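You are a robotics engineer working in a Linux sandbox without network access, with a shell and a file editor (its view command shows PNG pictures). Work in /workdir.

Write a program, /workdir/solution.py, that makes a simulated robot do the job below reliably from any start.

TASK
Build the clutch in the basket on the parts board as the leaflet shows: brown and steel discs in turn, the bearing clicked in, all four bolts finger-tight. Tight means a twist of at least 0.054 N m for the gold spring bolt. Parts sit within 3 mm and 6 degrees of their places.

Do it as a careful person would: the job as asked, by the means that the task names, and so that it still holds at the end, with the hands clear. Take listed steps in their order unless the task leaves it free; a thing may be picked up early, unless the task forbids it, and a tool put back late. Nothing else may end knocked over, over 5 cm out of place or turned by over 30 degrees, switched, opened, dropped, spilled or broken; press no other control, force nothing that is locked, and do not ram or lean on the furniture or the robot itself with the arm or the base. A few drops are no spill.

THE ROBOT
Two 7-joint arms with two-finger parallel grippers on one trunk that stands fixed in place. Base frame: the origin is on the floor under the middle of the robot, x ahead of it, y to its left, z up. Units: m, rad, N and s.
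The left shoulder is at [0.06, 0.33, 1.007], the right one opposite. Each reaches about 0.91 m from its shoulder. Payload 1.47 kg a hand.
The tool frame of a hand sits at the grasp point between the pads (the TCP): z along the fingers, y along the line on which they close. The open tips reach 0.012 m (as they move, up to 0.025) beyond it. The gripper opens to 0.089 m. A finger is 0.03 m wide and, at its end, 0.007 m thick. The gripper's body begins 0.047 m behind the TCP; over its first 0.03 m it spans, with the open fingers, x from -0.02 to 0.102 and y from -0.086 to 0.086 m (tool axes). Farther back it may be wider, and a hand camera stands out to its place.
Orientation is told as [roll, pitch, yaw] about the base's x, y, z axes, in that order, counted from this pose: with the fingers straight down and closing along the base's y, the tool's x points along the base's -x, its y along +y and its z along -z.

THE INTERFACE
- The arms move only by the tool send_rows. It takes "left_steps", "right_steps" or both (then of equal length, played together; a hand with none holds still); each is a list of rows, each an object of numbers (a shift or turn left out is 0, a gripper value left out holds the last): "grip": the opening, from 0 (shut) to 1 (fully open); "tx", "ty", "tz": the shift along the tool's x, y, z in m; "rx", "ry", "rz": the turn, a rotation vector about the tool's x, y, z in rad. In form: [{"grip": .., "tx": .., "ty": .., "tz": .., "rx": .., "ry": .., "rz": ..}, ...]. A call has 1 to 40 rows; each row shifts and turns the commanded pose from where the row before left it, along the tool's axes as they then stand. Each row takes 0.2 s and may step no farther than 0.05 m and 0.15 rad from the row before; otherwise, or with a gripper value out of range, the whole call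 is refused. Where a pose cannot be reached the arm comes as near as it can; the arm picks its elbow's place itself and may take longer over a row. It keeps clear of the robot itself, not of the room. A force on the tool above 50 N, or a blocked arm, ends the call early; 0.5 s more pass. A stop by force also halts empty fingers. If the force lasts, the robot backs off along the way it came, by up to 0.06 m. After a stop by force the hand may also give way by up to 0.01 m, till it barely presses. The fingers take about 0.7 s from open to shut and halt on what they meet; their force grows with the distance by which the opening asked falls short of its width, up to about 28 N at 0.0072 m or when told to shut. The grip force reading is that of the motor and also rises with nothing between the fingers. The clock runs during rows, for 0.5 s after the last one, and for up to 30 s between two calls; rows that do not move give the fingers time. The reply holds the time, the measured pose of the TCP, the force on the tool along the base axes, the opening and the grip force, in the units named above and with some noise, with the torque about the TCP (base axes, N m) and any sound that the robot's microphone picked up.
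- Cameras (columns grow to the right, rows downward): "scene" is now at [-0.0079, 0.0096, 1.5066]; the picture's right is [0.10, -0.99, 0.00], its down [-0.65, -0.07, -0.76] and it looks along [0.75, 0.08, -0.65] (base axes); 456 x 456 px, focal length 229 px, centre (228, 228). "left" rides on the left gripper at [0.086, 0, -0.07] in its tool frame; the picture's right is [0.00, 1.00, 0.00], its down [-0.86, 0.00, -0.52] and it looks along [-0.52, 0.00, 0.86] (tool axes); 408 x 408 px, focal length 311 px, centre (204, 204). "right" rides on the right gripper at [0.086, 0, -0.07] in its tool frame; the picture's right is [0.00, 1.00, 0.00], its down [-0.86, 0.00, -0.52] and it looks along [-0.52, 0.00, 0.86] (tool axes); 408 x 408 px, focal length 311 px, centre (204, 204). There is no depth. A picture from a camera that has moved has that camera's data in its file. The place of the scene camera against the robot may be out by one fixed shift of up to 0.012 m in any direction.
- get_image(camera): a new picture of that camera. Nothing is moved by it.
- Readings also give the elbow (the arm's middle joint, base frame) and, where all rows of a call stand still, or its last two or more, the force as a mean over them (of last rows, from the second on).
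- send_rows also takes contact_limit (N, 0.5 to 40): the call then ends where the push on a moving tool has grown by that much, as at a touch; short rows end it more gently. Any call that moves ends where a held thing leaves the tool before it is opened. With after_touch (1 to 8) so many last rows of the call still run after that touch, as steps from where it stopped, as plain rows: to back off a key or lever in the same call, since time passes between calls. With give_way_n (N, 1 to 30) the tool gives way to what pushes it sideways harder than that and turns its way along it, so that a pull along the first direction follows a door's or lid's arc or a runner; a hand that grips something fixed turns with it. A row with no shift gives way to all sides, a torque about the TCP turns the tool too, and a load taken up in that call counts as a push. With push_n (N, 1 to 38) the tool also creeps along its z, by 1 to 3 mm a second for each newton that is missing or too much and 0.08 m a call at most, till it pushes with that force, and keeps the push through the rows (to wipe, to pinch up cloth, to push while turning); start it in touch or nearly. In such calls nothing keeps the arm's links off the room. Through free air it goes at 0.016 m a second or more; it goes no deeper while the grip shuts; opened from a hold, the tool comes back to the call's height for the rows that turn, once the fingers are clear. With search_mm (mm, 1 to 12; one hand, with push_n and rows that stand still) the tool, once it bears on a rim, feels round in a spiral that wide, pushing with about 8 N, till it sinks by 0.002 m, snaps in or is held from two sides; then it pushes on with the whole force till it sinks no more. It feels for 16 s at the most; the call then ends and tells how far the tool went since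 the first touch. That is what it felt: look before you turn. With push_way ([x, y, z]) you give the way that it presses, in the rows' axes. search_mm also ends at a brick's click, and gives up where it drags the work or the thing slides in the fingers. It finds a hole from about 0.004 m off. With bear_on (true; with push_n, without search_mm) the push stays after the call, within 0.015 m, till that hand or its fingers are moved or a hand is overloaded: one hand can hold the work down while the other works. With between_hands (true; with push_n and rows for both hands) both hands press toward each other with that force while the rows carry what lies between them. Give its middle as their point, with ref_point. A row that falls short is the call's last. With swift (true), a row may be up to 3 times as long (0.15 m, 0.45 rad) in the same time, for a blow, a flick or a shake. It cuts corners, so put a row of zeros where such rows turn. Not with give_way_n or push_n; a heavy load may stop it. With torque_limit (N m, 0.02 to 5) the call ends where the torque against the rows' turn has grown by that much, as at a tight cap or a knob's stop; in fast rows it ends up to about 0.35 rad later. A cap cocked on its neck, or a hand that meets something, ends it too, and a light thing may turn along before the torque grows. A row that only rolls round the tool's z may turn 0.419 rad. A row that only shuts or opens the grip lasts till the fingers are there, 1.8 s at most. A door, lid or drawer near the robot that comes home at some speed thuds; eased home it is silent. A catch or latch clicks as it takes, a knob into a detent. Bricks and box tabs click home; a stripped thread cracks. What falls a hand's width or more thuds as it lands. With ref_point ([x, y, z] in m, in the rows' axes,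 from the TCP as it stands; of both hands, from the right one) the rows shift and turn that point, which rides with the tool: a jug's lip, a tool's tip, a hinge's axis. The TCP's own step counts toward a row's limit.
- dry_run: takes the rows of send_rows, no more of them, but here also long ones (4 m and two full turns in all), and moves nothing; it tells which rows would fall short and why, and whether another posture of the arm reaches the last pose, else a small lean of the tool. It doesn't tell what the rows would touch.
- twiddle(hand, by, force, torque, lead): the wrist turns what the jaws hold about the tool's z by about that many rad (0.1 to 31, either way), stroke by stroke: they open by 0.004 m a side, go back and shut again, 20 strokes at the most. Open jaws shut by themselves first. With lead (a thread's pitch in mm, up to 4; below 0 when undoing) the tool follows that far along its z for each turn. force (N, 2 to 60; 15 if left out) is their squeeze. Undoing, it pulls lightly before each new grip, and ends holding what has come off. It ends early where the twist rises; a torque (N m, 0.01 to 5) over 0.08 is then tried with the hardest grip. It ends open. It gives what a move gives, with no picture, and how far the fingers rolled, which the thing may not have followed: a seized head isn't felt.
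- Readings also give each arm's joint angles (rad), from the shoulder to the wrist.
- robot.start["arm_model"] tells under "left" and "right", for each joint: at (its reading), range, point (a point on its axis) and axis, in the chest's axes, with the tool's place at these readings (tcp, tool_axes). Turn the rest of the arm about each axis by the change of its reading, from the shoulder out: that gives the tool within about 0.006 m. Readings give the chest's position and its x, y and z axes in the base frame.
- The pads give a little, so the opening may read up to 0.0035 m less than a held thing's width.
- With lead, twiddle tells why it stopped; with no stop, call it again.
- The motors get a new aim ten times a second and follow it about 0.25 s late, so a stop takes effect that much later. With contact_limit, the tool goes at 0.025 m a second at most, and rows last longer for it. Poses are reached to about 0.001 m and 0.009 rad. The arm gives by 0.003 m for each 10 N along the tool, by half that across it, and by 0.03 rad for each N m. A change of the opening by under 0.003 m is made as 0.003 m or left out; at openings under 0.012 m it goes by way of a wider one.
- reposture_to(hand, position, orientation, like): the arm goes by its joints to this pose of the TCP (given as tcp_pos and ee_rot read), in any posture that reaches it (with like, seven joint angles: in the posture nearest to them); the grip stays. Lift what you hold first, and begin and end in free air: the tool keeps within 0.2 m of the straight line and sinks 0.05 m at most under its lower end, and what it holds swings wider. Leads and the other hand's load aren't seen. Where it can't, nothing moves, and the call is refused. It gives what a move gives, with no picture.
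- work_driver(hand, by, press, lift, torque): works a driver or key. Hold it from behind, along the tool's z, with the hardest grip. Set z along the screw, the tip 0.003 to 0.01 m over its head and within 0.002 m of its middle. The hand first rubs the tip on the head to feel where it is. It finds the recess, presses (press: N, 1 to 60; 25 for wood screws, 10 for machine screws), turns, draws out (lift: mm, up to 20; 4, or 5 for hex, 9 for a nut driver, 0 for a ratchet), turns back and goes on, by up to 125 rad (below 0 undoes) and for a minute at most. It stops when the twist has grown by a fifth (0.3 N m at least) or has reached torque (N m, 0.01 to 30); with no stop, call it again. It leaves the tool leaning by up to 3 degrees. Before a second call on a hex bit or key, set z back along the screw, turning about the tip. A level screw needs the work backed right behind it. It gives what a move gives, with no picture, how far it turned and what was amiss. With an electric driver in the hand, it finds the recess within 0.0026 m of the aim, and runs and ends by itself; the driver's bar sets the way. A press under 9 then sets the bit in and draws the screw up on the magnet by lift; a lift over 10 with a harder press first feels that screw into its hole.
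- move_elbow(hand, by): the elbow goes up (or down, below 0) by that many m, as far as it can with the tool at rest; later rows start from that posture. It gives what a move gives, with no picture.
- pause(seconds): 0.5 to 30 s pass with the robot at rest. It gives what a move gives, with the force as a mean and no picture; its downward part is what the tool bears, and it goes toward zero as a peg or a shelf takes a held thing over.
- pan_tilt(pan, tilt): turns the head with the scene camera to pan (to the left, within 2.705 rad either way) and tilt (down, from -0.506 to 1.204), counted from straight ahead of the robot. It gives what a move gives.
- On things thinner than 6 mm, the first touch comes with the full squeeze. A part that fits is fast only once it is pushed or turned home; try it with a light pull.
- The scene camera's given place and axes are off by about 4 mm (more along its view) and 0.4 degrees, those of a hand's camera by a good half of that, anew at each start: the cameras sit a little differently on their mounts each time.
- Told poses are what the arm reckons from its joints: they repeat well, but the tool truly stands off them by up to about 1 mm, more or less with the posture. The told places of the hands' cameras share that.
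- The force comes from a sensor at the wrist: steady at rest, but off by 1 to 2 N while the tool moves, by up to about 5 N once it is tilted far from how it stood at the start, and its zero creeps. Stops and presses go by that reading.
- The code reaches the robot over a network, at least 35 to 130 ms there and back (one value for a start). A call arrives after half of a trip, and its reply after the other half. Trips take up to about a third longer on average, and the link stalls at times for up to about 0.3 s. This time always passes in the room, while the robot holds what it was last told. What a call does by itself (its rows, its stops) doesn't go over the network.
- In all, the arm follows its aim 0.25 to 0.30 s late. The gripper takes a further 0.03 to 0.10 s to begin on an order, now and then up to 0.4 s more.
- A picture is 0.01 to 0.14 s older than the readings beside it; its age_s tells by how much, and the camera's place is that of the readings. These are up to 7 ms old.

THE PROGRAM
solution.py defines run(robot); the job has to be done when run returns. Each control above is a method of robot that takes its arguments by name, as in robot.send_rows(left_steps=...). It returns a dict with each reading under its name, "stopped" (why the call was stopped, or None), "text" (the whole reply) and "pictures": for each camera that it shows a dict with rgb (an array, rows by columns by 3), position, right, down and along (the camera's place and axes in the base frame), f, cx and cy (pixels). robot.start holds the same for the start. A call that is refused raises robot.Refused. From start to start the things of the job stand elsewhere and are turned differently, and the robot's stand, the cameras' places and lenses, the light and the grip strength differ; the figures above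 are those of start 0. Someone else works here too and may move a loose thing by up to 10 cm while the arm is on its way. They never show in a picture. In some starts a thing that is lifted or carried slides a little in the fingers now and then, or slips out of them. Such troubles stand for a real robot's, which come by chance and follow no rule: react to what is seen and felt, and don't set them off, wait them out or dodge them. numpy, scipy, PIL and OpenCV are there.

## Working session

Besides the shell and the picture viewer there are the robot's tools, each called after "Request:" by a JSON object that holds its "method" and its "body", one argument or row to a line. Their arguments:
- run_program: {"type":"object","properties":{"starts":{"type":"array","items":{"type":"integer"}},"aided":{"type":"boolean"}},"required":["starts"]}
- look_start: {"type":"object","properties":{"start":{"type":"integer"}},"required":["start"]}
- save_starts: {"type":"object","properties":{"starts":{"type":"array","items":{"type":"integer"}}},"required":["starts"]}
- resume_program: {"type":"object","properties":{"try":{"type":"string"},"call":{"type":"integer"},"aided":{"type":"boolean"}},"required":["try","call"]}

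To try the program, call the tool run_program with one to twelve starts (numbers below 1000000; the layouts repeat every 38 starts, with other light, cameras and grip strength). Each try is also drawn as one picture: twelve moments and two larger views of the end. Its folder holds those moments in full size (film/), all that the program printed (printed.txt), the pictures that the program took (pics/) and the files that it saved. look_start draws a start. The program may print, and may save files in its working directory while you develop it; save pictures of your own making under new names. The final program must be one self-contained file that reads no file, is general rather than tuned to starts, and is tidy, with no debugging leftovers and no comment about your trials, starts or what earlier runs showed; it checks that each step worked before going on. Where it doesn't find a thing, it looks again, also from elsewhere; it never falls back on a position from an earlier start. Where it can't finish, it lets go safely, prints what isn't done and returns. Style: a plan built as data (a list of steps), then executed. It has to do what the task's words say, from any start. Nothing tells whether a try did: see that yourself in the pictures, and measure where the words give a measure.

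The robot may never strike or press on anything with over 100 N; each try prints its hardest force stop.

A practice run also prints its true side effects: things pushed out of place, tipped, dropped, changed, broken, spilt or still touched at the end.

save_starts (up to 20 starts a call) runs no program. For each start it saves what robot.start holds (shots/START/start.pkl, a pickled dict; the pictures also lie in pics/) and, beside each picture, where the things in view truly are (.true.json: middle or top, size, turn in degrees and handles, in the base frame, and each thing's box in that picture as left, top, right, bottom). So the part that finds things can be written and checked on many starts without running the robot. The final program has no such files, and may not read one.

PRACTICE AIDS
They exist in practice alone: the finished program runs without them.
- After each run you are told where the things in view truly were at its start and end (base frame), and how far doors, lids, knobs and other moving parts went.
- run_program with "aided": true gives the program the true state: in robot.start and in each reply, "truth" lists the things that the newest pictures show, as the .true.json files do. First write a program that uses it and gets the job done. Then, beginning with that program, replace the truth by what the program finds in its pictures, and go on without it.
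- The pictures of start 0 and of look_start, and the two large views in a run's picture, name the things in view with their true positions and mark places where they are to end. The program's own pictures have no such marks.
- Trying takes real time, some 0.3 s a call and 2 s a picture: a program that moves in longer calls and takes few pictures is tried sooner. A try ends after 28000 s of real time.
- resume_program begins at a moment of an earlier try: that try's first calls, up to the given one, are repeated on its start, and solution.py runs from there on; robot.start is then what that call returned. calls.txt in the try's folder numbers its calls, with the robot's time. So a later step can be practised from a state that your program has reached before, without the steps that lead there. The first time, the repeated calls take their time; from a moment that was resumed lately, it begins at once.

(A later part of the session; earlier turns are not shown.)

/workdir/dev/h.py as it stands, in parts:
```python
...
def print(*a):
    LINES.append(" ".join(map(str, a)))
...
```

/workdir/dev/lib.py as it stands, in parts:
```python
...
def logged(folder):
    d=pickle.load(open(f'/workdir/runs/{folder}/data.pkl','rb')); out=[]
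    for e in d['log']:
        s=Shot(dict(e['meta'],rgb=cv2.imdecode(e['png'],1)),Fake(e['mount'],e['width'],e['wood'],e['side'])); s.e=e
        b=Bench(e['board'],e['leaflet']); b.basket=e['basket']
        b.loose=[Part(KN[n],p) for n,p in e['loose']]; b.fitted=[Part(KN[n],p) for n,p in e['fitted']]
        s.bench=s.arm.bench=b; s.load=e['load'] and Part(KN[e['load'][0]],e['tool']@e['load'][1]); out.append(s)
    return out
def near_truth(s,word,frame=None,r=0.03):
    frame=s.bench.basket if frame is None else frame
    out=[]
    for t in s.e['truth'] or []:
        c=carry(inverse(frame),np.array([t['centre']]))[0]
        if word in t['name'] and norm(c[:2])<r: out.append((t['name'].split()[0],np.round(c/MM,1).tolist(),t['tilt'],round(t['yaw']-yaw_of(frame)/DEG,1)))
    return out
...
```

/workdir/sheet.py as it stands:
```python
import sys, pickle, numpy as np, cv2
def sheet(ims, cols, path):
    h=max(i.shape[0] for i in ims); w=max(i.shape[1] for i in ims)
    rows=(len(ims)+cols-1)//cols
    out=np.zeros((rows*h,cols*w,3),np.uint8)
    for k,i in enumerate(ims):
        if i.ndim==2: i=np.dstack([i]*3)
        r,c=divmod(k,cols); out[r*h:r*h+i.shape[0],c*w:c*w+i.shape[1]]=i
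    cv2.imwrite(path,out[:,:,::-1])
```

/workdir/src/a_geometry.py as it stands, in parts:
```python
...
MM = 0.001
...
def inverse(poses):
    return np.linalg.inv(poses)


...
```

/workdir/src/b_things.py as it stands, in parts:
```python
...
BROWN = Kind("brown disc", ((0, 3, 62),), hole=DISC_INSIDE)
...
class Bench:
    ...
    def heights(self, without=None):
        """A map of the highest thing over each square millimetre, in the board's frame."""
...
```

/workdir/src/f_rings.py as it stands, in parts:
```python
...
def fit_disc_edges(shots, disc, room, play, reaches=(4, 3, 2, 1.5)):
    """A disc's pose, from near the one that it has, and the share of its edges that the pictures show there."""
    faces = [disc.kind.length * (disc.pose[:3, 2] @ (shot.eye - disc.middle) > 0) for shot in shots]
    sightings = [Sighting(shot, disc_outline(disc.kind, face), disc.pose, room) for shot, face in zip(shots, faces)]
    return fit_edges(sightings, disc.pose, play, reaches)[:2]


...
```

```bash
cd /workdir && cat src/f_rings.py src/e_edges.py dev/h.py dev/r2.py dev/lib.py
```

```text
# --------------------------------------------------------------------------- finding a disc that has gone astray

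RING_OUTLINE = np.vstack([arc(radius, 0, 0, spacing=2.5 * MM) for radius in (DISC_OUTSIDE, DISC_INSIDE + 0.5 * MM)])


class EdgeWays:
    """A picture's edges, sorted by the direction in which they run, without those of known rings."""

    COUNT = 12

    def __init__(self, shot, rings):
        self.shot, free = shot, shot.free.copy()
        cv2.polylines(free, [np.int32(np.round(shot.project(ring))) for ring in rings], True, 0, 3)
        slopes = [cv2.Sobel(shot.layers * np.float32([1, 1.5, 1.5]), -1, *axis) for axis in ((1, 0), (0, 1))]
        edges = free * (cv2.Canny(*[np.int16(500 * slope) for slope in slopes], 60, 100, L2gradient=True) > 0)
        across = np.angle(((slopes[0] + 1j * slopes[1]) ** 2).sum(-1)) / 2
        ways = [np.float32(edges * ramp(np.abs(wrapped(across - k * np.pi / self.COUNT, np.pi)), 26 * DEG, 12 * DEG))
                for k in range(self.COUNT)]
        self.fine, self.coarse = (np.array([self.above_clutter(cv2.dilate(way, np.ones((size, size)))) for way in ways]) for size in (3, 5))

    @staticmethod
    def above_clutter(way):
        return way - cv2.GaussianBlur(way, None, 9)

    def way_of(self, normals):
        return np.round(np.arctan2(normals[..., 1], normals[..., 0]) / np.pi * self.COUNT).astype(int) % self.COUNT

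    def support(self, poses, ways):
        """For each pose of a ring, the share of its outline that lies on edges, and how open it looks."""
        pixels, ahead = (self.shot.project(carry(poses, RING_OUTLINE[:, :3] + by * RING_OUTLINE[:, 3:6])) for by in (0, MM))
        columns, rows = np.moveaxis(np.round(pixels).astype(int).clip(0, ways.shape[1] - 1), -1, 0)
        found = ways[self.way_of((ahead - pixels)[..., ::-1] * (-1, 1)), rows, columns]
        return found.mean(1), np.abs((poses[:, :3, 2] * unit(self.shot.eye - poses[:, :3, 3])).sum(1))

    def guesses(self, nearest, farthest, count=6):
        """Poses of a disc's middle plane that would make it show as one of the picture's ellipses."""
        shot, size = self.shot, len(self.coarse[0]) // 2
        halves = [np.pad(np.int16(100 * way[::2, ::2]), 50) for way in self.coarse]
        shapes, scores, choices = [], np.zeros((size, size), np.int16), np.zeros((size, size), int)
        for distance, squash in itertools.product(np.geomspace(nearest, farthest, 12), np.linspace(1, 0.4, 11)):
            for turn in np.linspace(0, np.pi, round(1 + 45 * (1 - squash)), endpoint=False):
                outline = placed(RING_OUTLINE[::3], spin(Z, turn) @ spin(X, np.arccos(squash)))
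                cells = np.round(50 + outline[:, :2] * shot.focal / distance / 2).astype(int)
                score = np.zeros_like(scores)
                for way, (column, row) in zip(self.way_of(outline[:, 4:2:-1] * (-1, 1)), cells):
                    score += halves[way][row:row + size, column:column + size]
                choices[score > scores] = len(shapes)
                scores = np.maximum(score, scores)
                shapes.append((distance, np.arccos(squash), turn))
        for _ in range(count):
            row, column = np.unravel_index(scores.argmax(), scores.shape)
            cv2.circle(scores, (int(column), int(row)), 4, 0, -1)
            (distance, slant, turn), ray = shapes[choices[row, column]], shot.ray((2 * column, 2 * row))
            facing = aligned(shot.eye + ray * distance / (ray @ shot.camera[:3, 2]) ** 2, ray, shot.camera[:3, 1])
            yield from (facing @ spin(Z, turn) @ spin(X, side * slant) for side in (-1, 1))


def are_apart(ring, other):
    return norm((ring - other)[:3, 3]) > 8 * MM or abs(ring[:3, 2] @ other[:3, 2]) < np.cos(7 * DEG)


def find_rings(shots, near, bench, guesses=()):
    """Poses of the middle planes of what may be a stray disc near a point, the likeliest first."""
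    discs = [part.pose for part in bench.assembly() + bench.loose if part.kind.hole and part.known]
    known = [carry(disc, circle(radius, count=48)) for disc in discs for radius in (DISC_INSIDE, DISC_OUTSIDE)]
    known += [carry(bench.basket, circle(radius, top, 48)) for radius, top in
              ((HUB_INSIDE, HUB_TOP), (HUB_OUTSIDE, HUB_TOP), (WALL_INSIDE, WALL_TOP), (WALL_OUTSIDE, WALL_TOP))]
    views, random = [EdgeWays(shot, known) for shot in shots], np.random.default_rng(0)

    def likelihood(poses, views, fine=False):
        supports, openness = np.stack([view.support(poses, view.fine if fine else view.coarse) for view in views], 1)
        sunk = carry(poses, RING_OUTLINE[:, :3])[..., 2].min(1) < bench.board[2, 3] + TABLE_TOP - 12 * MM
        return (supports * openness).sum(0) / np.maximum(openness.sum(0), 0.3 * len(views)) - 0.2 * sunk

    def climb(where, views, spreads):
        for spread in spreads:
            changes = random.normal(size=(150, 2, 3)) * spread * np.arange(150)[:, None, None] ** 0.5 / 10
            turns = np.tile(np.eye(4), (150, 1, 1))
            turns[:, :3, :3] = Rotation.from_rotvec(changes[:, 1] * DEG).as_matrix()
            poses = moved(where @ turns, changes[:, 0] * MM)
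            where = poses[likelihood(poses, views, spread < 1.5).argmax()]
        return where

    starts = list(guesses)
    for view in views:
        distance = norm(near - view.shot.eye)
        for where in view.guesses(max(distance - 0.09, 0.19), distance + 0.08):
            where = climb(where, [view], (5, 3))
            slid = np.array([moved(where, unit(where[:3, 3] - view.shot.eye) * by) for by in ticks(20 * MM, 2 * MM)])
            starts.append(slid[likelihood(slid, views).argmax()])
    poses = np.array([climb(where, views, (4, 4, 3, 2, 1, 1)) for where in starts])
    rings, plates = [], [part.middle for part in bench.loose if part.kind is PLATE][:1]
    for where, rating in sorted(zip(poses, likelihood(poses, views, True)), key=lambda ring: -ring[1]):
        if (rating > 0.13 and all(are_apart(where, other) for other in rings + discs)
                and all(norm(where[:3, 3] - plate) > 20 * MM for plate in plates)):
            rings.append(where)
    return rings


def fit_disc_edges(shots, disc, room, play, reaches=(4, 3, 2, 1.5)):
    """A disc's pose, from near the one that it has, and the share of its edges that the pictures show there."""
    faces = [disc.kind.length * (disc.pose[:3, 2] @ (shot.eye - disc.middle) > 0) for shot in shots]
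    sightings = [Sighting(shot, disc_outline(disc.kind, face), disc.pose, room) for shot, face in zip(shots, faces)]
    return fit_edges(sightings, disc.pose, play, reaches)[:2]


def disc_on_ring(shots, kind, ring, room):
    """The pose of a disc whose middle plane is about ring; None if close pictures don't show one there."""
    upward = ring[:3, 2] * np.copysign(1, ring[2, 2])
    where = along_axis(ring[:3, 3], upward, kind) @ spin(Z, 22.5 * DEG)
    for reaches in (8, 6, 4), (4, 3, 2):
        where, _ = fit_disc_edges(shots, Part(STEEL, where), room, (5, 5, 5, 5, 5, 0), reaches)
    turns = ticks(21 * DEG * (kind is BROWN), 3 * DEG)
    where, share = max((fit_disc_edges(shots, Part(kind, where @ spin(Z, turn)), room, (2, 2, 2, 2, 2, 2 * (kind is BROWN)), (2, 1.5))
                        for turn in turns), key=lambda fit: fit[1])
    if tilt_of(where) < 45 * DEG:
        gap = room.gap(carry(where, circle(DISC_OUTSIDE - 2 * MM, count=96))).min()
        where = moved(where, -gap * Z) if abs(gap) < 2.5 * MM else where
    brown = max(brownness(shot, kind, where, room) for shot in shots) > 0.2
    return where if share > 0.4 and brown == (kind is BROWN) else None


def brownness(shot, kind, where, room):
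    """How much of a disc's upper face, as far as it would be in view at this pose, looks brown."""
    face = np.vstack([arc(radius * MM, kind.length, 0) for radius in (48.5, 50, 51.5)])
    pixels, _ = Sighting(shot, face, where, room).strokes(where)
    return shot.sample(colour_map(shot, BROWN), pixels).sum() / (len(pixels) + 1)


# --------------------------------------------------------------------------- fitting edges
# An outline is an array of short strokes: a point, the direction of the edge through it, and
# whether the left side, seen from above, is the brighter (1), the darker (-1) or either (0).

def arc(radius, z, polarity, centre=(0, 0, 0), start=0.0, sweep=2 * np.pi, spacing=2.5 * MM):
    count = max(int(radius * sweep / spacing), 12 if sweep > 6 else 2)
    angles = start + sweep * (np.arange(count) + 0.5) / count
    return np.column_stack([heading(angles) * radius + centre + z * Z, heading(angles + np.pi / 2), [polarity] * count])


def polygon(corners, polarity, spacing=5 * MM):
    sides = np.roll(corners, -1, 0) - corners
    ends = np.cumsum(norm(sides))
    runs = np.arange(spacing / 2, ends[-1], spacing)
    side = np.searchsorted(ends, runs)
    ways = unit(sides[side])
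    return np.column_stack([np.array(corners)[side] + sides[side] - ways * (ends[side] - runs)[:, None], ways, [polarity] * len(runs)])


def rectangle(xs, ys, z, polarity, spacing=5 * MM):
    return polygon([(xs[i], ys[j], z) for i, j in ((0, 0), (1, 0), (1, 1), (0, 1))], polarity, spacing)


def placed(outline, where):
    return np.column_stack([carry(where, outline[:, :3]), outline[:, 3:6] @ where[:3, :3].T, outline[:, 6]])


def wall_top(angle):
    """The top face of the piece of the basket's wall that follows the slot at this angle."""
    edge = np.arcsin(SLOT_HALF / WALL_INSIDE) + DEG
    sides = [arc(radius, WALL_TOP, polarity, start=angle + edge, sweep=45 * DEG - 2 * edge)
             for radius, polarity in ((WALL_OUTSIDE, 1), (WALL_INSIDE, -1))]
    ends = [[*(radius * heading(slot) + side * SLOT_HALF * heading(slot + np.pi / 2) + WALL_TOP * Z), *heading(slot), side]
            for slot, side in ((angle, 1), (angle + 45 * DEG, -1)) for radius in (56.7 * MM, 58.3 * MM)]
    return np.vstack(sides + ends)


MAT_OUTLINE = rectangle((-MAT_HALF, MAT_HALF), (-MAT_HALF, MAT_HALF), 0, -1)
LEAFLET_OUTLINE = polygon([(share * LEAFLET_DEPTH / 2, side * LEAFLET_HALF, share * LEAFLET_HEIGHT)
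                           for side, share in ((1, 0), (-1, 0), (-1, 1), (1, 1))], 1, 3 * MM)
LEAFLET_OUTLINE = LEAFLET_OUTLINE[LEAFLET_OUTLINE[:, 2] < 0.12]
BASKET_OUTLINE = np.vstack([wall_top(angle) for angle in np.arange(8) * 45 * DEG]
                           + [arc(radius, POST_TOP, polarity, post) for post in POSTS
                              for radius, polarity in ((POST_HOLE, -1), (POST_RADIUS, 1))])
PLATE_OUTLINE = np.vstack([arc(PLATE.radius, PLATE_FACE + MM, 0, spacing=4 * MM), arc(BOSS_RADIUS, PLATE.length, 1, spacing=1.5 * MM),
                           arc(BEARING.radius, PLATE.length, -1, spacing=1.5 * MM)]
                          + [arc(CUP_RADIUS, PLATE_FACE, -1, post, spacing=1.5 * MM) for post in POSTS])


def disc_outline(kind, face):
    """The edges of a disc's face at this height; a brown disc's tabs lie along and across its axes."""
    rings = [arc(DISC_OUTSIDE, face, 0), arc(DISC_INSIDE, face, 0)]
    tab = rectangle((DISC_OUTSIDE + MM, kind.radius), (-TAB_HALF, TAB_HALF), face, 0, 1.5 * MM)
    tab = tab[tab[:, 0] > DISC_OUTSIDE + 1.5 * MM]
    return np.vstack(rings + [placed(tab, spin(Z, angle)) for angle in np.arange(8) * 45 * DEG if kind is BROWN])


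class Sighting:
    """The strokes of an outline that one picture can show.

    Edges are sought in the picture's brightness, or in the given layers: the first of these has
    to step as the strokes' polarity says, the others may step either way.
    """

    def __init__(self, shot, outline, where, room, layers=None):
        points = carry(where, outline[:, :3])
        sight = points[:, None] + unit(shot.eye - points)[:, None] * np.arange(2, 90, 2)[:, None] * MM
        clear = room.gap(sight).min(1) > -0.7 * MM if room else True
        self.shot, self.outline = shot, outline[shot.shows(shot.project(points)) & clear]
        self.layers = shot.layers[..., :1] if layers is None else layers

    def strokes(self, where, camera=None):
        """The strokes' pixels, and the normals that point to their left sides."""
        points = carry(where, self.outline[:, :3])
        pixels = self.shot.project(points, camera)
        ahead = self.shot.project(points + MM * self.outline[:, 3:6] @ where[..., :3, :3].swapaxes(-1, -2), camera)
        return pixels, unit(ahead - pixels + 1e-9)[..., ::-1] * (1, -1)

    def steps(self, pixels, normals):
        """How strong an edge of the right sort lies at each of these pixels."""
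        step = self.shot.sample(self.layers, pixels + 0.8 * normals) - self.shot.sample(self.layers, pixels - 0.8 * normals)
        first = np.where(self.outline[:, 6], step[..., 0] * self.outline[:, 6], np.abs(step[..., 0]))
        return np.maximum(0, first + norm(step[..., 1:]))

    def merit(self, pixels, normals):
        return np.sqrt(np.minimum(self.steps(pixels, normals), 0.6)).sum(-1)

    def match(self, where, camera, reach):
        """For each stroke the nearby edge: its pixel, its normal and a weight."""
        pixels, normals = self.strokes(where, camera)
        offsets = np.arange(-reach - 0.5, reach + 0.6, 0.5)[:, None]
        steps = self.steps(pixels + offsets[..., None] * normals, normals)
        peaks = (steps[1:-1] >= steps[:-2]) & (steps[1:-1] > steps[2:])
        best = (peaks * np.sqrt(steps[1:-1]) * np.exp(-0.7 * (offsets[1:-1] / reach) ** 2)).argmax(0)
        before, peak, after = np.take_along_axis(steps, best + np.arange(3)[:, None], 0)
        offset = offsets[1 + best, 0] + 0.25 * (before - after) / np.minimum(before + after - 2 * peak, -1e-6)
        weight = peaks.any(0) * np.clip(peak / 0.1 - 0.2, 0, 1)
        return pixels + np.clip(offset, -reach, reach)[:, None] * normals, normals, weight


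def sightings_of(shots, outline, where, room):
    return [Sighting(shot, outline, where, room) for shot in shots]


def nudge(change):
    """A small change of pose: shifts in mm, then turns in degrees."""
    return pose(change[:3] * MM) @ spin(change[3:] * DEG)


def scan(sightings, where, span, swing=0.0, cell=1.0 * MM, lever=50 * MM):
    """The pose, within a shift of span and a turn of swing, whose outline lies on the most edges."""
    shifts = np.array([shift(x, y) for x in ticks(span, cell) for y in ticks(span, cell)])
    best = 0.0, where
    for angle in ticks(swing, cell / lever):
        poses = where @ shifts @ spin(Z, angle)
        score = sum((sighting.merit(*sighting.strokes(poses)) for sighting in sightings), np.zeros(1))
        if score.max() > best[0]:
            best = score.max(), poses[score.argmax()]
    return best[1]


def fit_edges(sightings, where, play, reaches=(3, 2, 1.5), mount_play=(0,) * 6):
    """Moves a thing till its outline lies on the pictures' edges.

    play tells how far each of the pose's six freedoms may be off (mm and degrees); mount_play
    tells the same of the camera on its mount. Returns the pose, the share of the strokes that
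    lie on an edge, and the change of the mount.
    """
    plays = np.array([*play, *mount_play], float)
    freedoms = np.eye(12)[plays > 0]
    stiffness = 4 / plays[plays > 0] ** 2

    def unpack(values):
        return where @ nudge((values @ freedoms)[:6]), nudge((values @ freedoms)[6:])

    def misses(values):
        thing, mount = unpack(values)
        return np.concatenate([((s.shot.project(carry(thing, s.outline[:, :3]), s.shot.camera @ mount) - pixels) * normals).sum(1)
                               for s, (pixels, normals, _) in zip(sightings, matches)])

    values = np.zeros(len(freedoms))
    if sum(len(sighting.outline) for sighting in sightings) < 10:
        return where, 0.0, np.eye(4)
    for reach in reaches:
        thing, mount = unpack(values)
        matches = [sighting.match(thing, sighting.shot.camera @ mount, reach) for sighting in sightings]
        weights, miss = np.concatenate([weight for _, _, weight in matches]), misses(values)
        slopes = np.array([(misses(values + step) - miss) / 0.01 for step in 0.01 * np.eye(len(values))]).T
        change = np.zeros(len(values))
        for tolerance in np.geomspace(0.9, 0.35, 5) * reach:
            weighted = slopes.T * weights / (1 + ((miss + slopes @ change) / tolerance) ** 2) ** 2
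            change = -np.linalg.solve(weighted @ slopes + np.diag(stiffness), weighted @ miss + stiffness * values)
        values = values + change
    thing, mount = unpack(values)
    return thing, float(np.mean((np.abs(misses(values)) < 0.8) & (weights > 0.2))), mount


# ---- development harness
import pickle, time, traceback, base64, inspect as _inspect
LOG = []; STATE = dict(step="", calls=0); TRUTH = {}
np.set_printoptions(precision=2, suppress=True, linewidth=200)
_print = print; LINES = []
def print(*a):
    LINES.append(" ".join(map(str, a)))
def _note(reply):
    tr = reply.get("truth") if hasattr(reply, "get") else None
    if tr is not None:
        TRUTH["now"] = tr["things"] if isinstance(tr, dict) else tr
class Counted:
    def __init__(self, robot): self._r = robot; self.start = robot.start; self.Refused = robot.Refused
    def __getattr__(self, name):
        def f(**kw):
            STATE["calls"] += 1
            r = getattr(self._r, name)(**kw); _note(r)
            if "heard" in r.get("text", "") or (r.get("stopped") and "as much as was asked" not in r["stopped"]):
                t = r["text"]; print("   !", STATE["calls"], name, (r.get("stopped") or "")[:60], t[t.find("heard"):][:50].replace("\n", " ") if "heard" in t else "")
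            return r
        return f
_shoot = Arm.shoot
def shoot(self):
    aim = self.aim; s = _shoot(self); lag = (self.tool - aim)[:3, 3]
    if "truth" in self.robot.start or TRUTH: self.call("pause", seconds=0.5)
    meta = dict(position=s.told[:3, 3], along=s.told[:3, 2], down=s.told[:3, 1], f=s.focal, cx=s.centre[0] + 0.5, cy=s.centre[1] + 0.5); pic = dict(rgb=s.rgb)
    b = self.bench
    LOG.append(dict(tag=_inspect.stack()[1].function + "<" + _inspect.stack()[2].function, step=STATE["step"], side=self.side, meta=meta, call=STATE["calls"],
                    png=cv2.imencode(".png", np.uint8(pic["rgb"]))[1], width=self.width, tool=self.tool, mount=self.mount, wood=self.wood,
                    lag=lag, truth=TRUTH.get("now"), board=b.board, basket=b.basket, leaflet=b.leaflet,
                    loose=[(p.kind.name, p.pose) for p in b.loose], fitted=[(p.kind.name, p.pose) for p in b.fitted],
                    load=self.load and (self.load.kind.name, self.load.pose)))
    return s
Arm.shoot = shoot
_next = Planner.next_move
def next_move(self, goal, slack):
    m = _next(self, goal, slack)
    if not m: return m
    t = lambda w: 180.4 - tilt_of(w @ m.grip.tool) / DEG
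    if m.settled is not None or m.end is None or abs(m.grip.lean) > 0.3 or tilt_of(self.part.pose) > 0.1:
        print("   move %s tilt %d: %s lean %d w%d tools %d/%d -> %s" % (self.kind.name, tilt_of(self.part.pose) / DEG + .5, m.arm.side, round(m.grip.lean / DEG), m.grip.width / MM, t(m.start), t(m.start if m.end is None else m.end),
          "ROUGH" if m.end is None else "seat" if m.settled is None else round(tilt_of(m.end) / DEG)))
    return m
Planner.next_move = next_move
_feel = Arm.feel
def feel(self, goal, force=3.0):
    r = _feel(self, goal, force)
    lvl = lambda w: (w[2, 3] - self.bench.basket[2, 3]) / MM
    STATE["feel"] = STATE.get("feel", "") + (" %s%.1f" % ("T" if r else "-", lvl(self.tool @ self.load.pose) if self.load else lvl(self.tool) - tip_reach(self.width) / MM))
    return r
Arm.feel = feel
_grip = Arm.grip
def grip(self, width):
    r = _grip(self, width)
    if width == 0 or 0.08 < width < 0.081: STATE["feel"] = STATE.get("feel", "") + " g%.1f" % (r / MM)
    return r
Arm.grip = grip
def _where(b, w):
    c = inverse(b.board) @ w; t = tilt_of(c) / DEG
    return "%s t%d" % (np.round(c[:3, 3] / MM).astype(int).tolist(), min(t, 180 - t) + 0.5)
def _true(b, kind, w):
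    T = [(norm(np.array(t["centre"]) - w[:3, 3]), t) for t in TRUTH.get("now") or [] if kind.name.split()[0] in t["name"] and "disc" in t["name"]]
    if not T: return ""
    d, t = min(T, key=lambda x: x[0]); return "err %.1f true t%d" % (d / MM, min(t["tilt"], 180 - t["tilt"]))
_search = Worker.search_disc
def search_disc(self, disc):
    n = len(LOG); w = _search(self, disc)
    print("   found %s %s after %d shots (from #%d)" % (disc.kind.name, _where(self.bench, w), len(LOG) - n, n), _true(self.bench, disc.kind, w @ shift(z=disc.kind.length / 2)))
    return w
Worker.search_disc = search_disc
_disc_move = Planner.disc_move
def disc_move(self):
    m = _disc_move(self)
    if not m or _inspect.stack()[1].function == 'disc_slide': return m
    tool = m.start @ m.grip.tool; c = inverse(self.bench.board) @ m.start
    if not (abs(c[1, 3] - RACK_Y) < 1e-4 or (abs(c[2, 3] - WALL_TOP) < 0.002 and norm(c[:2, 3]) < 0.009)):
        print("   take %s: %s %s tool t%d cost %.1f z%.1f" % (_where(self.bench, m.start), m.arm.side, "HOLD" if m.grip.width > 0.05 else "EDGE" if m.grip.width > 0.006 else "pinch", 180.5 - tilt_of(tool) / DEG, m.grip.cost, m.grip.tool[2, 3] / MM))
    return m
Planner.disc_move = disc_move
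_slide = Planner.disc_slide
def disc_slide(self):
    v = _slide(self); print('   slide', None if v is None else np.round(self.bench.board[:3, :3].T @ v / MM)); return v
Planner.disc_slide = disc_slide
def summary(f, step):
    out = []
    for t in TRUTH.get("now") or []:
        c = carry(inverse(f.bench.basket), np.array([t["centre"]]))[0]
        if step.kind and step.kind.name.split()[0][:5] in t["name"] and norm(c[:2] - step.seat[:2]) < 0.015:
            out.append((c[2], "%s t%d y%d" % (np.round((c - step.seat) / MM - step.kind.length / 2 / MM * Z, 1), t["tilt"], t["yaw"])))
    return max(out)[1] if out else ""
def snapshot(f):
    b = f.bench
    return pickle.dumps(dict(calls=STATE["calls"], board=b.board, basket=b.basket, leaflet=b.leaflet, loose=[(p.kind.name, p.pose, p.known) for p in b.loose], fitted=[(p.kind.name, p.pose) for p in b.fitted],
        arms=[(a.mount, a.wood, a.heard, a in f.arms, a is f.active) for a in f.both], readings={k: f.readings[k] for k in ("arm_model", "chest position", "chest axes")}))
def restore(robot, blob):
    s = pickle.loads(base64.b64decode(blob)); K = {k.name: k for k in (BROWN, STEEL, PLATE, BEARING, SPRING, BOLT, PIN)}
    robot.start = {**s["readings"], **robot.start}; STATE["calls"] = s["calls"]
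    f = Fitter(robot); b = f.bench
    b.board, b.basket, b.leaflet = s["board"], s["basket"], s["leaflet"]
    b.loose = [Part(K[n], p, [], *k) for n, p, *k in s["loose"]]; b.fitted = [Part(K[n], p) for n, p in s["fitted"]]
    for a, (a.mount, a.wood, a.heard, ok, act) in zip(f.both, s["arms"]):
        if ok: f.arms.append(a)
        if act: f.active = a
    return f
RESUME = None; FIRST = 0; LAST = 99; SKIP = ()
def run(robot):
    robot = Counted(robot); states = {}
    f = restore(robot, RESUME) if RESUME else Fitter(robot)
    try:
        for n, step in list(enumerate(PLAN))[FIRST:LAST + 1]:
            if any(s in step.name for s in SKIP): continue
            STATE["step"] = step.name; STATE["feel"] = ""; states[n] = snapshot(f)
            ok = attempt(f, step)
            print(n, step.name, "" if ok else "FAILED", "c%d t%d" % (STATE["calls"], f.readings["clock"]), STATE["feel"][:130], "|", summary(f, step))
            if not ok: break
        else:
            states[n + 1] = snapshot(f)
            for arm in f.both: arm.park()
    except Exception:
        print(traceback.format_exc()[-900:])
    finally:
        pickle.dump(dict(log=LOG, states=states), open("data.pkl", "wb"))
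        open("log.txt", "w").write("\n".join(LINES) + "\n"); _print(LINES[-1][-150:])
# replays the disc searches of runs: for each set of 3 wide views the candidates, and the close checks
exec(open('/workdir/dev/lib.py').read())
def searches(f):
    S=logged(f); i=0
    while i<len(S):
        if S[i].e['tag']=='look<search_disc':
            j=i
            while j<len(S) and S[j].e['tag']=='look<search_disc' and S[j].e['step']==S[i].e['step']: j+=1
            yield S,i,j; i=j
        else: i+=1
def truth_of(V,kind):
    b=V[0].bench; T=[t for s in V for t in s.e['truth'] or [] if kind.name.split()[0] in t['name'] and 'disc' in t['name']]
    return [t for t in T if all(norm(np.array(t['centre'])-p.middle)>0.006 for p in b.assembly()+[q for q in b.loose[1:]] if p.kind is kind)]
if len(sys.argv)>1:
  for f in sys.argv[1:]:
    for S,i,j in searches(f):
        if j-i==5: continue
        V=S[i:i+3]; b=V[0].bench; kind=BROWN if 'brown' in V[0].e['step'] else STEEL; disc=next(p for p in b.loose if p.kind is kind); disc.known=False
        T=truth_of(V,kind); c=np.array(T[0]['centre']); print(f,i,j,'true',np.round(carry(inverse(b.board),c[None])[0]/MM),T[0]['tilt'],'lost',np.round(carry(inverse(b.board),disc.middle[None])[0]/MM))
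        rings=find_rings(V,np.array([*disc.middle[:2],b.board[2,3]+.03]),b,[b.board@shift(x,RACK_Y,h)@spin(Y,90*DEG) for k,x,h in RACK if k is kind])
        for k,r in enumerate(rings[:3]):
            C=S[i+3+2*k:i+5+2*k]; room=b.heights(without=disc)
            w=along_axis(r[:3,3],r[:3,2]*np.copysign(1,r[2,2]),kind)
            for reaches in (8,6,4),(4,3,2): w,sh0=fit_disc_edges(C,Part(STEEL,w),room,(5,5,5,5,5,0),reaches)
            w,sh=max((fit_disc_edges(C,Part(kind,w@spin(Z,t)),room,(2,2,2,2,2,2),(2,1.5)) for t in ticks(21*DEG,3*DEG)),key=lambda f:f[1])
            print('   ring err %.0f t%d -> err %.1f t%d share %.2f %.2f brown'%(norm(r[:3,3]-c)/MM,tilt_of(r)/DEG,norm(Part(kind,w).middle-c)/MM,tilt_of(w)/DEG,sh0,sh),np.round([brownness(s,kind,w,room) for s in C],2))
import glob, pickle, json, time, sys, os
sys.path.insert(0,'/workdir')
for _f in sorted(glob.glob('/workdir/src/[a-z]_*.py')):
    exec(compile(open(_f).read(), _f, 'exec'))
np.set_printoptions(precision=4, suppress=True, linewidth=200)
from sheet import sheet
Bs=pickle.load(open('/workdir/dev/Bs.pkl','rb'))
def load_start(n): return pickle.load(open(f'/workdir/shots/{n}/start.pkl','rb'))
def datasets(pat='runs/02[234]_start*/data.pkl'):
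    for f in sorted(glob.glob('/workdir/'+pat)):
        n=int(f.split('start')[1].split('/')[0]); d=pickle.load(open(f,'rb')); B=Bs[n%38]
        d['true']=level(B[0],B[1],MAT_HEIGHT,B[2]); d['n']=n
        if d['log']: yield d
def draw(shot,pts_list,sc=3,crop=None):
    im=cv2.resize(np.uint8(shot.rgb),None,fx=sc,fy=sc,interpolation=cv2.INTER_CUBIC)
    for pts,col in pts_list:
        for u,v in (shot.project(pts)+0.5)*sc-0.5:
            cv2.circle(im,(int(u*16),int(v*16)),12,col,-1,cv2.LINE_AA,4)
    return im

KINDS={'red clutch spring':SPRING,'gold spring bolt':BOLT,'black lifter pin':PIN,'blue release bearing':BEARING,'four-cup pressure plate':PLATE}
class Fake:
    def __init__(s,mount,width,wood=WOOD,side='left'): s.mount,s.width,s.wood,s.side=mount,width,wood,side
def cal_shots(d,tags):
    cal=pickle.load(open('/workdir/dev/cal.pkl','rb'))
    for e in d['log']:
        if e['tag'] in tags and (d['n'],e['side']) in cal:
            b,m=cal[d['n'],e['side']]; s=Shot(e['pic'],Fake(m,e['width'])); s.e=e; s.board=level(*b[:3,3],yaw_of(d['true'])); s.off=b[:3,3]-d['true'][:3,3]
            yield s
def wood_of(shots):
    ring=circle(0.115,-0.002,100); ring=ring[ring[:,1]<0.1]
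    w=[]
    for s in shots:
        px=s.project(carry(s.board,ring)); w.append(s.sample(cv2.GaussianBlur(s.rgb,None,0.7),px)[s.shows(px)])
    w=np.vstack(w)+4
    return np.median(np.log(w[:,::2]/w[:,1:2]),0)
def all_shots(d,tags):
    woods={side:wood_of([s for s in cal_shots(d,('calib',)) if s.e['side']==side]) for side in ('left','right')}
    out=list(cal_shots(d,tags))
    for s in out: s.arm.wood=woods[s.e['side']]
    return out

KN={k.name:k for k in (BROWN,STEEL,PLATE,BEARING,SPRING,BOLT,PIN)}
def logged(folder):
    d=pickle.load(open(f'/workdir/runs/{folder}/data.pkl','rb')); out=[]
    for e in d['log']:
        s=Shot(dict(e['meta'],rgb=cv2.imdecode(e['png'],1)),Fake(e['mount'],e['width'],e['wood'],e['side'])); s.e=e
        b=Bench(e['board'],e['leaflet']); b.basket=e['basket']
        b.loose=[Part(KN[n],p) for n,p in e['loose']]; b.fitted=[Part(KN[n],p) for n,p in e['fitted']]
        s.bench=s.arm.bench=b; s.load=e['load'] and Part(KN[e['load'][0]],e['tool']@e['load'][1]); out.append(s)
    return out
def near_truth(s,word,frame=None,r=0.03):
    frame=s.bench.basket if frame is None else frame
    out=[]
    for t in s.e['truth'] or []:
        c=carry(inverse(frame),np.array([t['centre']]))[0]
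        if word in t['name'] and norm(c[:2])<r: out.append((t['name'].split()[0],np.round(c/MM,1).tolist(),t['tilt'],round(t['yaw']-yaw_of(frame)/DEG,1)))
    return out
def mosaic(ims,path,cols=4,size=None):
    from PIL import Image
    if size: ims=[cv2.resize(i,(size,size),interpolation=cv2.INTER_AREA) for i in ims]
    h,w=max(i.shape[0] for i in ims),max(i.shape[1] for i in ims); rows=-(-len(ims)//cols)
    o=np.zeros((rows*h,min(cols,len(ims))*w,3),np.uint8)
    for k,i in enumerate(ims): o[k//cols*h:k//cols*h+i.shape[0],k%cols*w:k%cols*w+i.shape[1]]=i
    Image.fromarray(o).save(path)
def label(im,text):
    im=im.copy(); cv2.putText(im,text,(4,14),0,0.5,(0,0,0),3); cv2.putText(im,text,(4,14),0,0.5,(255,255,0),1); return im
def offline(folder,shot):
    d=pickle.load(open(f'/workdir/runs/{folder}/data.pkl','rb')); r=pickle.loads(list(d['states'].values())[-1])['readings']
    w=Fitter.__new__(Fitter); w.bench=shot.bench; w.arms=[]
    for side in 'left','right':
        a=Arm.__new__(Arm); a.side=side; a.bench=w.bench; a.chain=Chain(r['arm_model'][side],pose(r['chest position'],np.array(r['chest axes']).T)); w.arms.append(a)
    return w
```

```bash
cd /workdir && cat dev/ed.py dev/x4.py && grep -v '^   !' runs/036_start12/log.txt | cut -c1-220 | tail -22; cat src/f_parts.py | sed -n 1,212p
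```

```text
def edit(p,pairs):
    p='/workdir/'+p; s=open(p).read()
    for a,b in pairs:
        assert s.count(a)==1,(p,a,s.count(a)); s=s.replace(a,b)
    open(p,'w').write(s)
def swap(p,start,end,new):
    p='/workdir/'+p; s=open(p).read(); a=s.index(start); b=s.index(end,a) if end else len(s)
    open(p,'w').write(s[:a]+new+s[b:])
# forced drops: opens the fingers after some rows of carrying, once for each disc
DROP = dict(rows=None); CHOICES = [2, 4, 5, 6, 7, 8, 9, 10, 12, 14, 17, 20]
_send = Arm.send
def send(self, rows, **o):
    if DROP["rows"] is not None and self.load and "grip" not in rows[0]:
        if DROP["rows"] < len(rows):
            n = DROP["rows"]; rows = [dict(r) for r in rows[:n + 2]]; rows[n]["grip"] = 0.16 if self.width < 0.04 else 0.7; DROP["rows"] = None
            _send(self, rows); self.aim = self.tool
            if self.load: self.bench.note_lost(self.load.kind, Part(self.load.kind, self.tool @ self.load.pose).middle); self.load = None
            raise Setback("forced drop")
        DROP["rows"] -= len(rows)
    return _send(self, rows, **o)
Arm.send = send
_attempt = attempt
def attempt(f, step):
    if step.kind in (BROWN, STEEL):
        rng = np.random.default_rng(int(abs(f.readings["left_joint angles"][0]) * 1e6) % 99991); DROP["rows"] = int(rng.choice(CHOICES)); print("  drop at row", DROP["rows"])
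    return _attempt(f, step)
0 finding the parts  c72 t103  | 
  drop at row 17
brown disc 1: forced drop
brown disc 1: the brown disc isn't to be seen
   found brown disc [8, 95, 23] t29 after 5 shots (from #29) err 3.1 true t28
   take [8, 95, 23] t29: left EDGE tool t13 cost 5.2 z17.1
   take [7, -10, 46] t0: left HOLD tool t0 cost 0.9 z14.5
brown disc 1: the fingers don't get into the brown disc
   take [7, -11, 46] t0: left HOLD tool t0 cost 2.0 z14.5
brown disc 1: the fingers don't get into the brown disc
1 brown disc 1 FAILED c220 t332  -102.9 g2.9 -26.6 g18.4 -58.4 T40.9 T52.7 | [  6.  -11.4  25.7] t2 y-165


# --------------------------------------------------------------------------- finding parts by colour and shape

def colour_map(shot, kind):
    """How much each pixel has the colour of this kind of part, from 0 to 1."""
    warm, cool, green = shot.hues()
    if kind is SPRING:
        return ramp(warm, 0.15, 0.5) * ramp(cool, -0.2, -0.1)
    if kind is SEAL:
        return ramp(cool, 0.38, 0.62) * ramp(warm, -0.15, -0.25)
    if kind is BEARING:
        return np.maximum(ramp(cool, 0.28, 0.4) * ramp(warm, 0.1, 0.0), colour_map(shot, PLATE))
    if kind is BROWN:
        return ramp(warm, 0.03, 0.13) * ramp(cool, 0.02, -0.08)
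    around = np.float32(cv2.medianBlur(np.uint8(np.minimum(green, 255)), 71))
    if kind is BOLT:
        yellow = ramp(cool + 1.2 * np.clip(warm, -0.12, 0.15), -0.08, -0.24) * ramp(warm, -0.24, -0.18)
        glare = ramp(green / around, 1.25, 1.5) * ramp(green, 170, 210) * ramp(cool, 0.17, 0.08)
        return np.maximum(yellow, glare) * ramp(green, 18, 30)
    if kind is PIN:
        dark = ramp(green / around, 0.8, 0.3)
        neutral = ramp(warm, -0.27, -0.18) * ramp(warm, 0.3, 0.15) * ramp(cool + 0.13 * dark, 0.08, 0.19)
        return neutral * ramp(green / around, 1.7, 1.4)
    return ramp(np.hypot(warm + 0.13, cool - 0.23), 0.17, 0.09) * ramp(green, 45, 65)


def solid_map(shot, kind):
    """The colour map with its specks taken out and its gaps and holes filled."""
    colour = colour_map(shot, kind) * shot.free
    brush = cv2.getStructuringElement(cv2.MORPH_ELLIPSE, (5, 5))
    if kind in (SPRING, SEAL):
        colour = cv2.morphologyEx(colour, cv2.MORPH_CLOSE, brush, iterations=2)
    filled = np.zeros(colour.shape, np.uint8)
    for outline in cv2.findContours(np.uint8(colour > 0.5), cv2.RETR_EXTERNAL, cv2.CHAIN_APPROX_NONE)[0]:
        if len(outline) < 330 or kind is PLATE:
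            cv2.drawContours(filled, [outline], 0, 1, -1)
    return cv2.morphologyEx(np.maximum(colour, cv2.erode(filled, brush[1:4, 1:4])), cv2.MORPH_OPEN, brush)


def silhouette(shot, shape, where):
    """Strokes, in the part's frame, round the outline that a shape shows in a picture."""
    pixels = shot.project(carry(where, shape.reshape(-1, 3))).reshape(len(shape), -1, 2)
    hulls = [cv2.convexHull(np.float32(rims), clockwise=True, returnPoints=False)[:, 0] for rims in pixels]
    strokes = np.vstack([polygon(rims[hull], 1, 0.8 * MM) for rims, hull in zip(shape, hulls)])
    spots, bare = shot.project(carry(where, strokes[:, :3])), True
    for rims, hull in zip(pixels, hulls):
        normals = unit(np.roll(rims[hull], -1, 0) - rims[hull] + 1e-12)[:, ::-1] * (-1, 1)
        bare = bare & ((spots @ normals.T - (rims[hull] * normals).sum(1)).max(1) > -0.1)
    return strokes[bare]


def meeting_point(shots, pixels, near):
    """The point nearest to the rays through these pixels, drawn a little toward a guess."""
    across = [np.eye(3) - np.outer(ray, ray) for ray in (shot.ray(pixel) for shot, pixel in zip(shots, pixels))]
    pull = np.diag([0, 0, 0.01])
    return np.linalg.solve(sum(across) + pull, sum(a @ shot.eye for a, shot in zip(across, shots)) + pull @ near)


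def along_axis(middle, axis, kind):
    """The pose, with a level y axis, of a part with this middle and axis."""
    return aligned(middle - unit(axis) * kind.length / 2, axis, np.cross(Z - 1e-6 * X, axis))


class Patch:
    """The colour of one kind of part in one picture."""

    def __init__(self, shot, kind):
        self.shot, self.kind, self.shape, self.solid = shot, kind, kind.rims(32), solid_map(shot, kind)
        trust = {BOLT: 0.4, PIN: 0.25, BEARING: 0.4}.get(kind, 1.0)  # in the colour, as against plain edges
        self.layers = np.dstack([trust * 0.6 * cv2.GaussianBlur(self.solid, None, 1.0), (1 - trust) * shot.layers])

    def in_view(self, where):
        return self.kind is not SEAL or unit(self.shot.eye - where[:3, 3]) @ where[:3, 2] > 0.3

    def sighting(self, where, room):
        return Sighting(self.shot, silhouette(self.shot, self.shape, where), where, room, self.layers)

    def overlap(self, where):
        """The share that the part's silhouette and its colour have in common."""
        drawn = np.zeros(self.solid.shape, np.uint8)
        for rims in self.shot.project(carry(where, self.shape)):
            cv2.fillConvexPoly(drawn, cv2.convexHull(np.int32(np.round(rims.clip(-999, 999)))), 1)
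        near = cv2.dilate(drawn, np.ones((11, 11))) * self.shot.free
        return (self.solid * drawn * near).sum() / ((np.maximum(self.solid, drawn) * near).sum() + 1)


class Study:
    """Close pictures of one small part, for working out how it lies."""

    def __init__(self, kind, shots, room):
        self.kind, self.shots, self.room = kind, shots, room
        self.patches = [Patch(shot, kind) for shot in shots] + [Patch(shot, SEAL) for shot in shots if kind is BEARING]

    def sightings(self, where):
        return [patch.sighting(where, self.room) for patch in self.patches if patch.in_view(where)]

    def overlap(self, where):
        return np.array([patch.overlap(where) for patch in self.patches if patch.in_view(where)])

    def settle(self, where, reach):
        """Shifts a pose so that its silhouette fits best in each picture; also gives a score."""
        offsets = np.array(list(itertools.product(range(-reach, reach + 1), repeat=2)))[:, None]
        middle, score, spots = Part(self.kind, where).middle, 0.0, []
        for shot in self.shots:
            sightings = [patch.sighting(where, None) for patch in self.patches if patch.shot is shot and patch.in_view(where)]
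            merits = np.mean([sighting.merit(pixels + offsets, normals) / max(len(pixels), 20)
                              for sighting in sightings for pixels, normals in [sighting.strokes(where)]], 0)
            spots.append(shot.project(middle) + offsets[merits.argmax(), 0])
            score += merits.max()
        return score, moved(where, meeting_point(self.shots, spots, middle) - middle)

    def refine(self, where, play):
        for reaches in (3, 2), (2, 1.5):
            where = fit_edges(self.sightings(where), where, play, reaches)[0]
        return where

    def score(self, where):
        """How well a pose agrees with the edges, the colour and with resting on something."""
        edges = np.mean([s.merit(*s.strokes(where)) / max(len(s.outline), 20) for s in self.sightings(where)])
        rims = carry(where, self.kind.rims().reshape(-1, 3))
        sunk, afloat = -self.room.gap(rims, -3).min(), self.room.gap(rims, 3).min()
        return edges + 0.15 * self.overlap(where).mean() - 0.02 * np.clip(max(sunk, afloat) / MM - 1, 0, 4)

    def centred(self, middle):
        """The middle of the patch of colour that is nearest to a point."""
        spots = []
        for shot in self.shots:
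            solid = sum(patch.solid for patch in self.patches if patch.shot is shot)
            pixels, spot = np.argwhere(solid > 0.5)[:, ::-1], shot.project(middle)
            for spread in np.array([12, 12, 10, 8, 8]) * MM * shot.focal / norm(middle - shot.eye):
                weights = np.exp(-0.5 * (norm(pixels - spot) / spread) ** 2)
                spot = (weights @ pixels + spot) / (weights.sum() + 1)
            spots.append(spot)
        return meeting_point(self.shots, spots, middle)

    def any_pose(self, near):
        """The pose of the part, however it lies; the pictures have to be from different sides."""
        centred = self.centred(near)
        fits = self.fits_at(near) + (self.fits_at(centred) if norm(centred - near) > 4 * MM else [])
        return self.at_rest(max(fits, key=lambda fit: fit[0])[1])

    def fits_at(self, middle):
        """Poses of all tilts near a point, each with its score."""
        fits = []
        for tilt in np.arange(0, 91 if self.kind in (SPRING, BEARING) else 181, 30) * DEG:
            azimuths = np.linspace(0, 2 * np.pi, round(1 + 14 * np.sin(tilt)), endpoint=False)
            guesses = [self.settle(along_axis(middle, Z * np.cos(tilt) + heading(azimuth) * np.sin(tilt), self.kind), 8)
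                       for azimuth in azimuths]
            for _, where in sorted(guesses, key=lambda guess: -guess[0])[:2]:
                where = self.refine(where, (4, 4, 4, 20, 20, 0))
                fits.append((self.score(where), where))
            if len(azimuths) == 1:
                where = self.refine(guesses[0][1], (4, 4, 4, 0, 0, 0))
                fits.append((self.score(where) + 0.015, where))
        return fits

    def at_rest(self, where):
        """A pose set straight, where it nearly stands or lies and there is nothing to lean on."""
        tilt, middle = tilt_of(where), Part(self.kind, where).middle
        straight = np.round(tilt / (90 * DEG)) * 90 * DEG
        lying = 0 < straight < np.pi
        if abs(tilt - straight) > (13 if lying else 16) * DEG or (lying and self.kind in (BOLT, BEARING)):
            return where
        axis = Z * np.cos(straight) + unit(where[:3, 2] * (1, 1, 0) + 1e-9 * X) * np.sin(straight)
        rested = self.room.resting(self.kind, along_axis(middle, axis, self.kind))
        rims = carry(rested, self.kind.rims().reshape(-1, 3))
        upper = rims[rims[:, 2] > rims[:, 2].min() + 5 * MM]
        if abs(Part(self.kind, rested).middle - middle)[2] > 5 * MM or (self.kind is BOLT and self.room.gap(upper, 2).min() < 3.5 * MM):
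            return where
        return self.refine(rested, (0.8, 3, 3, 5, 0, 0) if lying else (3, 3, 0.8, 0, 0, 0))

    def agrees(self, where):
        return self.overlap(where).min() > 0.4 and self.score(where) > 0.3


def patches_of(shot, kind, room):
    """Where a picture shows a patch of this kind's colour and size: points and their likelihoods."""
    solid = solid_map(shot, kind)
    _, labels, stats, centres = cv2.connectedComponentsWithStats(np.uint8(solid > 0.5))
    blue = colour_map(shot, SEAL)
    foreign = 1.0 - shot.free + (kind is PIN) * (blue + colour_map(shot, SPRING))
    for label in np.flatnonzero(stats[1:, 4] > 15) + 1:
        sight = shot.eye + shot.ray(centres[label]) * np.arange(0.05, 0.6, 0.002)[:, None]
        point = sight[np.argmax(room.gap(sight) < 0.5 * kind.length)]
        excess = np.log(stats[label, 4] * (norm(point - shot.eye) / shot.focal / MM) ** 2 / kind.patch)
        patch = np.uint8(labels == label)
        _, sides, _ = cv2.minAreaRect(cv2.findNonZero(patch))
        near, around = (cv2.dilate(patch, np.ones((size, size))) > 0 for size in (7, 17))
        fit = np.exp(-2 * excess ** 2) * solid[patch > 0].mean() * ramp(foreign[near].mean(), 0.07, 0.02)
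        fit *= ramp(stats[label, 4] / np.prod(np.add(sides, 1)), 0.3, 0.65) * ramp(min(sides) / max(sides), 0.15, 0.45)
        if kind is BEARING:
            fit *= ramp(blue[patch > 0].mean(), -0.05, 0.1)
        if kind is PIN:
            fit *= ramp(shot.layers[around & ~near, 0].mean() - shot.layers[patch > 0, 0].mean(), -0.1, 0.25)
        yield point, fit


def spot_parts(shots, kind, bench):
    """The places, likeliest first, at which the pictures agree on a part of this kind."""
    room, shots = bench.with_only().heights(), [shot.without_fitted(kind) for shot in shots]
    patches = [(point, fit) for shot in shots for point, fit in patches_of(shot, kind, room)
               if fit > 0.1 and bench.is_open(point, kind)]
    spots = []
    while patches:
        lead = max(patches, key=lambda patch: patch[1])[0]
        points, fits = zip(*[patch for patch in patches if norm(patch[0] - lead) < kind.radius + 8 * MM])
        patches = [patch for patch in patches if norm(patch[0] - lead) >= kind.radius + 8 * MM]
        middle = np.average(points, 0, fits)
        witnesses = sum(shot.shows(shot.project(middle + circle(kind.radius + 3 * MM))).all() for shot in shots)
        spots.append((sum(fits) / (max(witnesses, len(fits)) + 0.3), middle))
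    return sorted(spots, key=lambda spot: -spot[0])
```

```bash
cd /workdir && cat > /tmp/q.py <<'E'
exec(open('/workdir/dev/lib.py').read())
S=logged('036_start12')
for i,s in enumerate(S[-6:]):
    b=s.bench; d=next(p for p in b.loose if p.kind is BROWN)
    print(len(S)-6+i,s.e['tag'],s.e['call'],np.round((inverse(b.basket)@d.pose)[:3,3]/MM,1),near_truth(s,'brown'))
    if 'take_disc' in s.e['tag']:
        w,sh=fit_disc_edges([s],d,b.heights(without=d),(2,2,2,1,1,1)); print('   refit',np.round((inverse(b.basket)@w)[:3,3]/MM,1),sh)
E
python3 /tmp/q.py; tail -32 runs/036_start12/calls.txt | cut -c1-200
```

```text
34 take_disc<fit_disc 169 [ 7.6 94.9 23.4] []
   refit [ 7.4 95.5 23.9] 0.6301369863013698
35 lay_disc<fit_disc 181 [-47.5 208.   56. ] [('brown', [1.5, -3.3, 93.6], 11, np.float64(-162.7))]
36 hover_over<disc_in_basket 192 [ 0. -0. 46.] [('brown', [6.0, -11.0, 46.3], 2, np.float64(-165.0))]
37 take_disc<fit_disc 196 [  6.2 -10.5  45.7] [('brown', [5.8, -11.4, 46.3], 2, np.float64(-165.1))]
   refit [  6.4 -10.2  42.7] 0.8286445012787724
38 hover_over<disc_in_basket 208 [  6.  -10.7  46. ] [('brown', [5.6, -11.5, 46.6], 2, np.float64(-165.0))]
39 take_disc<fit_disc 212 [  6.  -10.7  45.8] [('brown', [5.4, -11.3, 46.5], 2, np.float64(-165.1))]
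   refit [  4.7 -10.6  42.8] 0.8209718670076727
189 299.6 s send_rows
190 300.7 s pause
191 300.7 s get_image
192 301.8 s pause
193 303.5 s send_rows
194 304.6 s pause
195 304.6 s get_image
196 305.7 s pause
197 306.7 s send_rows
198 307.9 s send_rows
199 308.7 s send_rows
200 311.3 s send_rows
201 312.6 s send_rows
202 313.6 s pause
203 314.6 s send_rows
204 315.8 s send_rows
205 317.0 s send_rows
206 318.0 s pause
207 318.1 s get_image
208 319.1 s pause
209 321.9 s send_rows
210 322.9 s pause
211 323.0 s get_image
212 324.0 s pause
213 324.9 s send_rows
214 325.9 s send_rows
215 326.8 s send_rows
216 328.3 s send_rows
217 329.5 s send_rows
218 330.6 s pause
219 331.4 s send_rows
220 332.2 s send_rows
```

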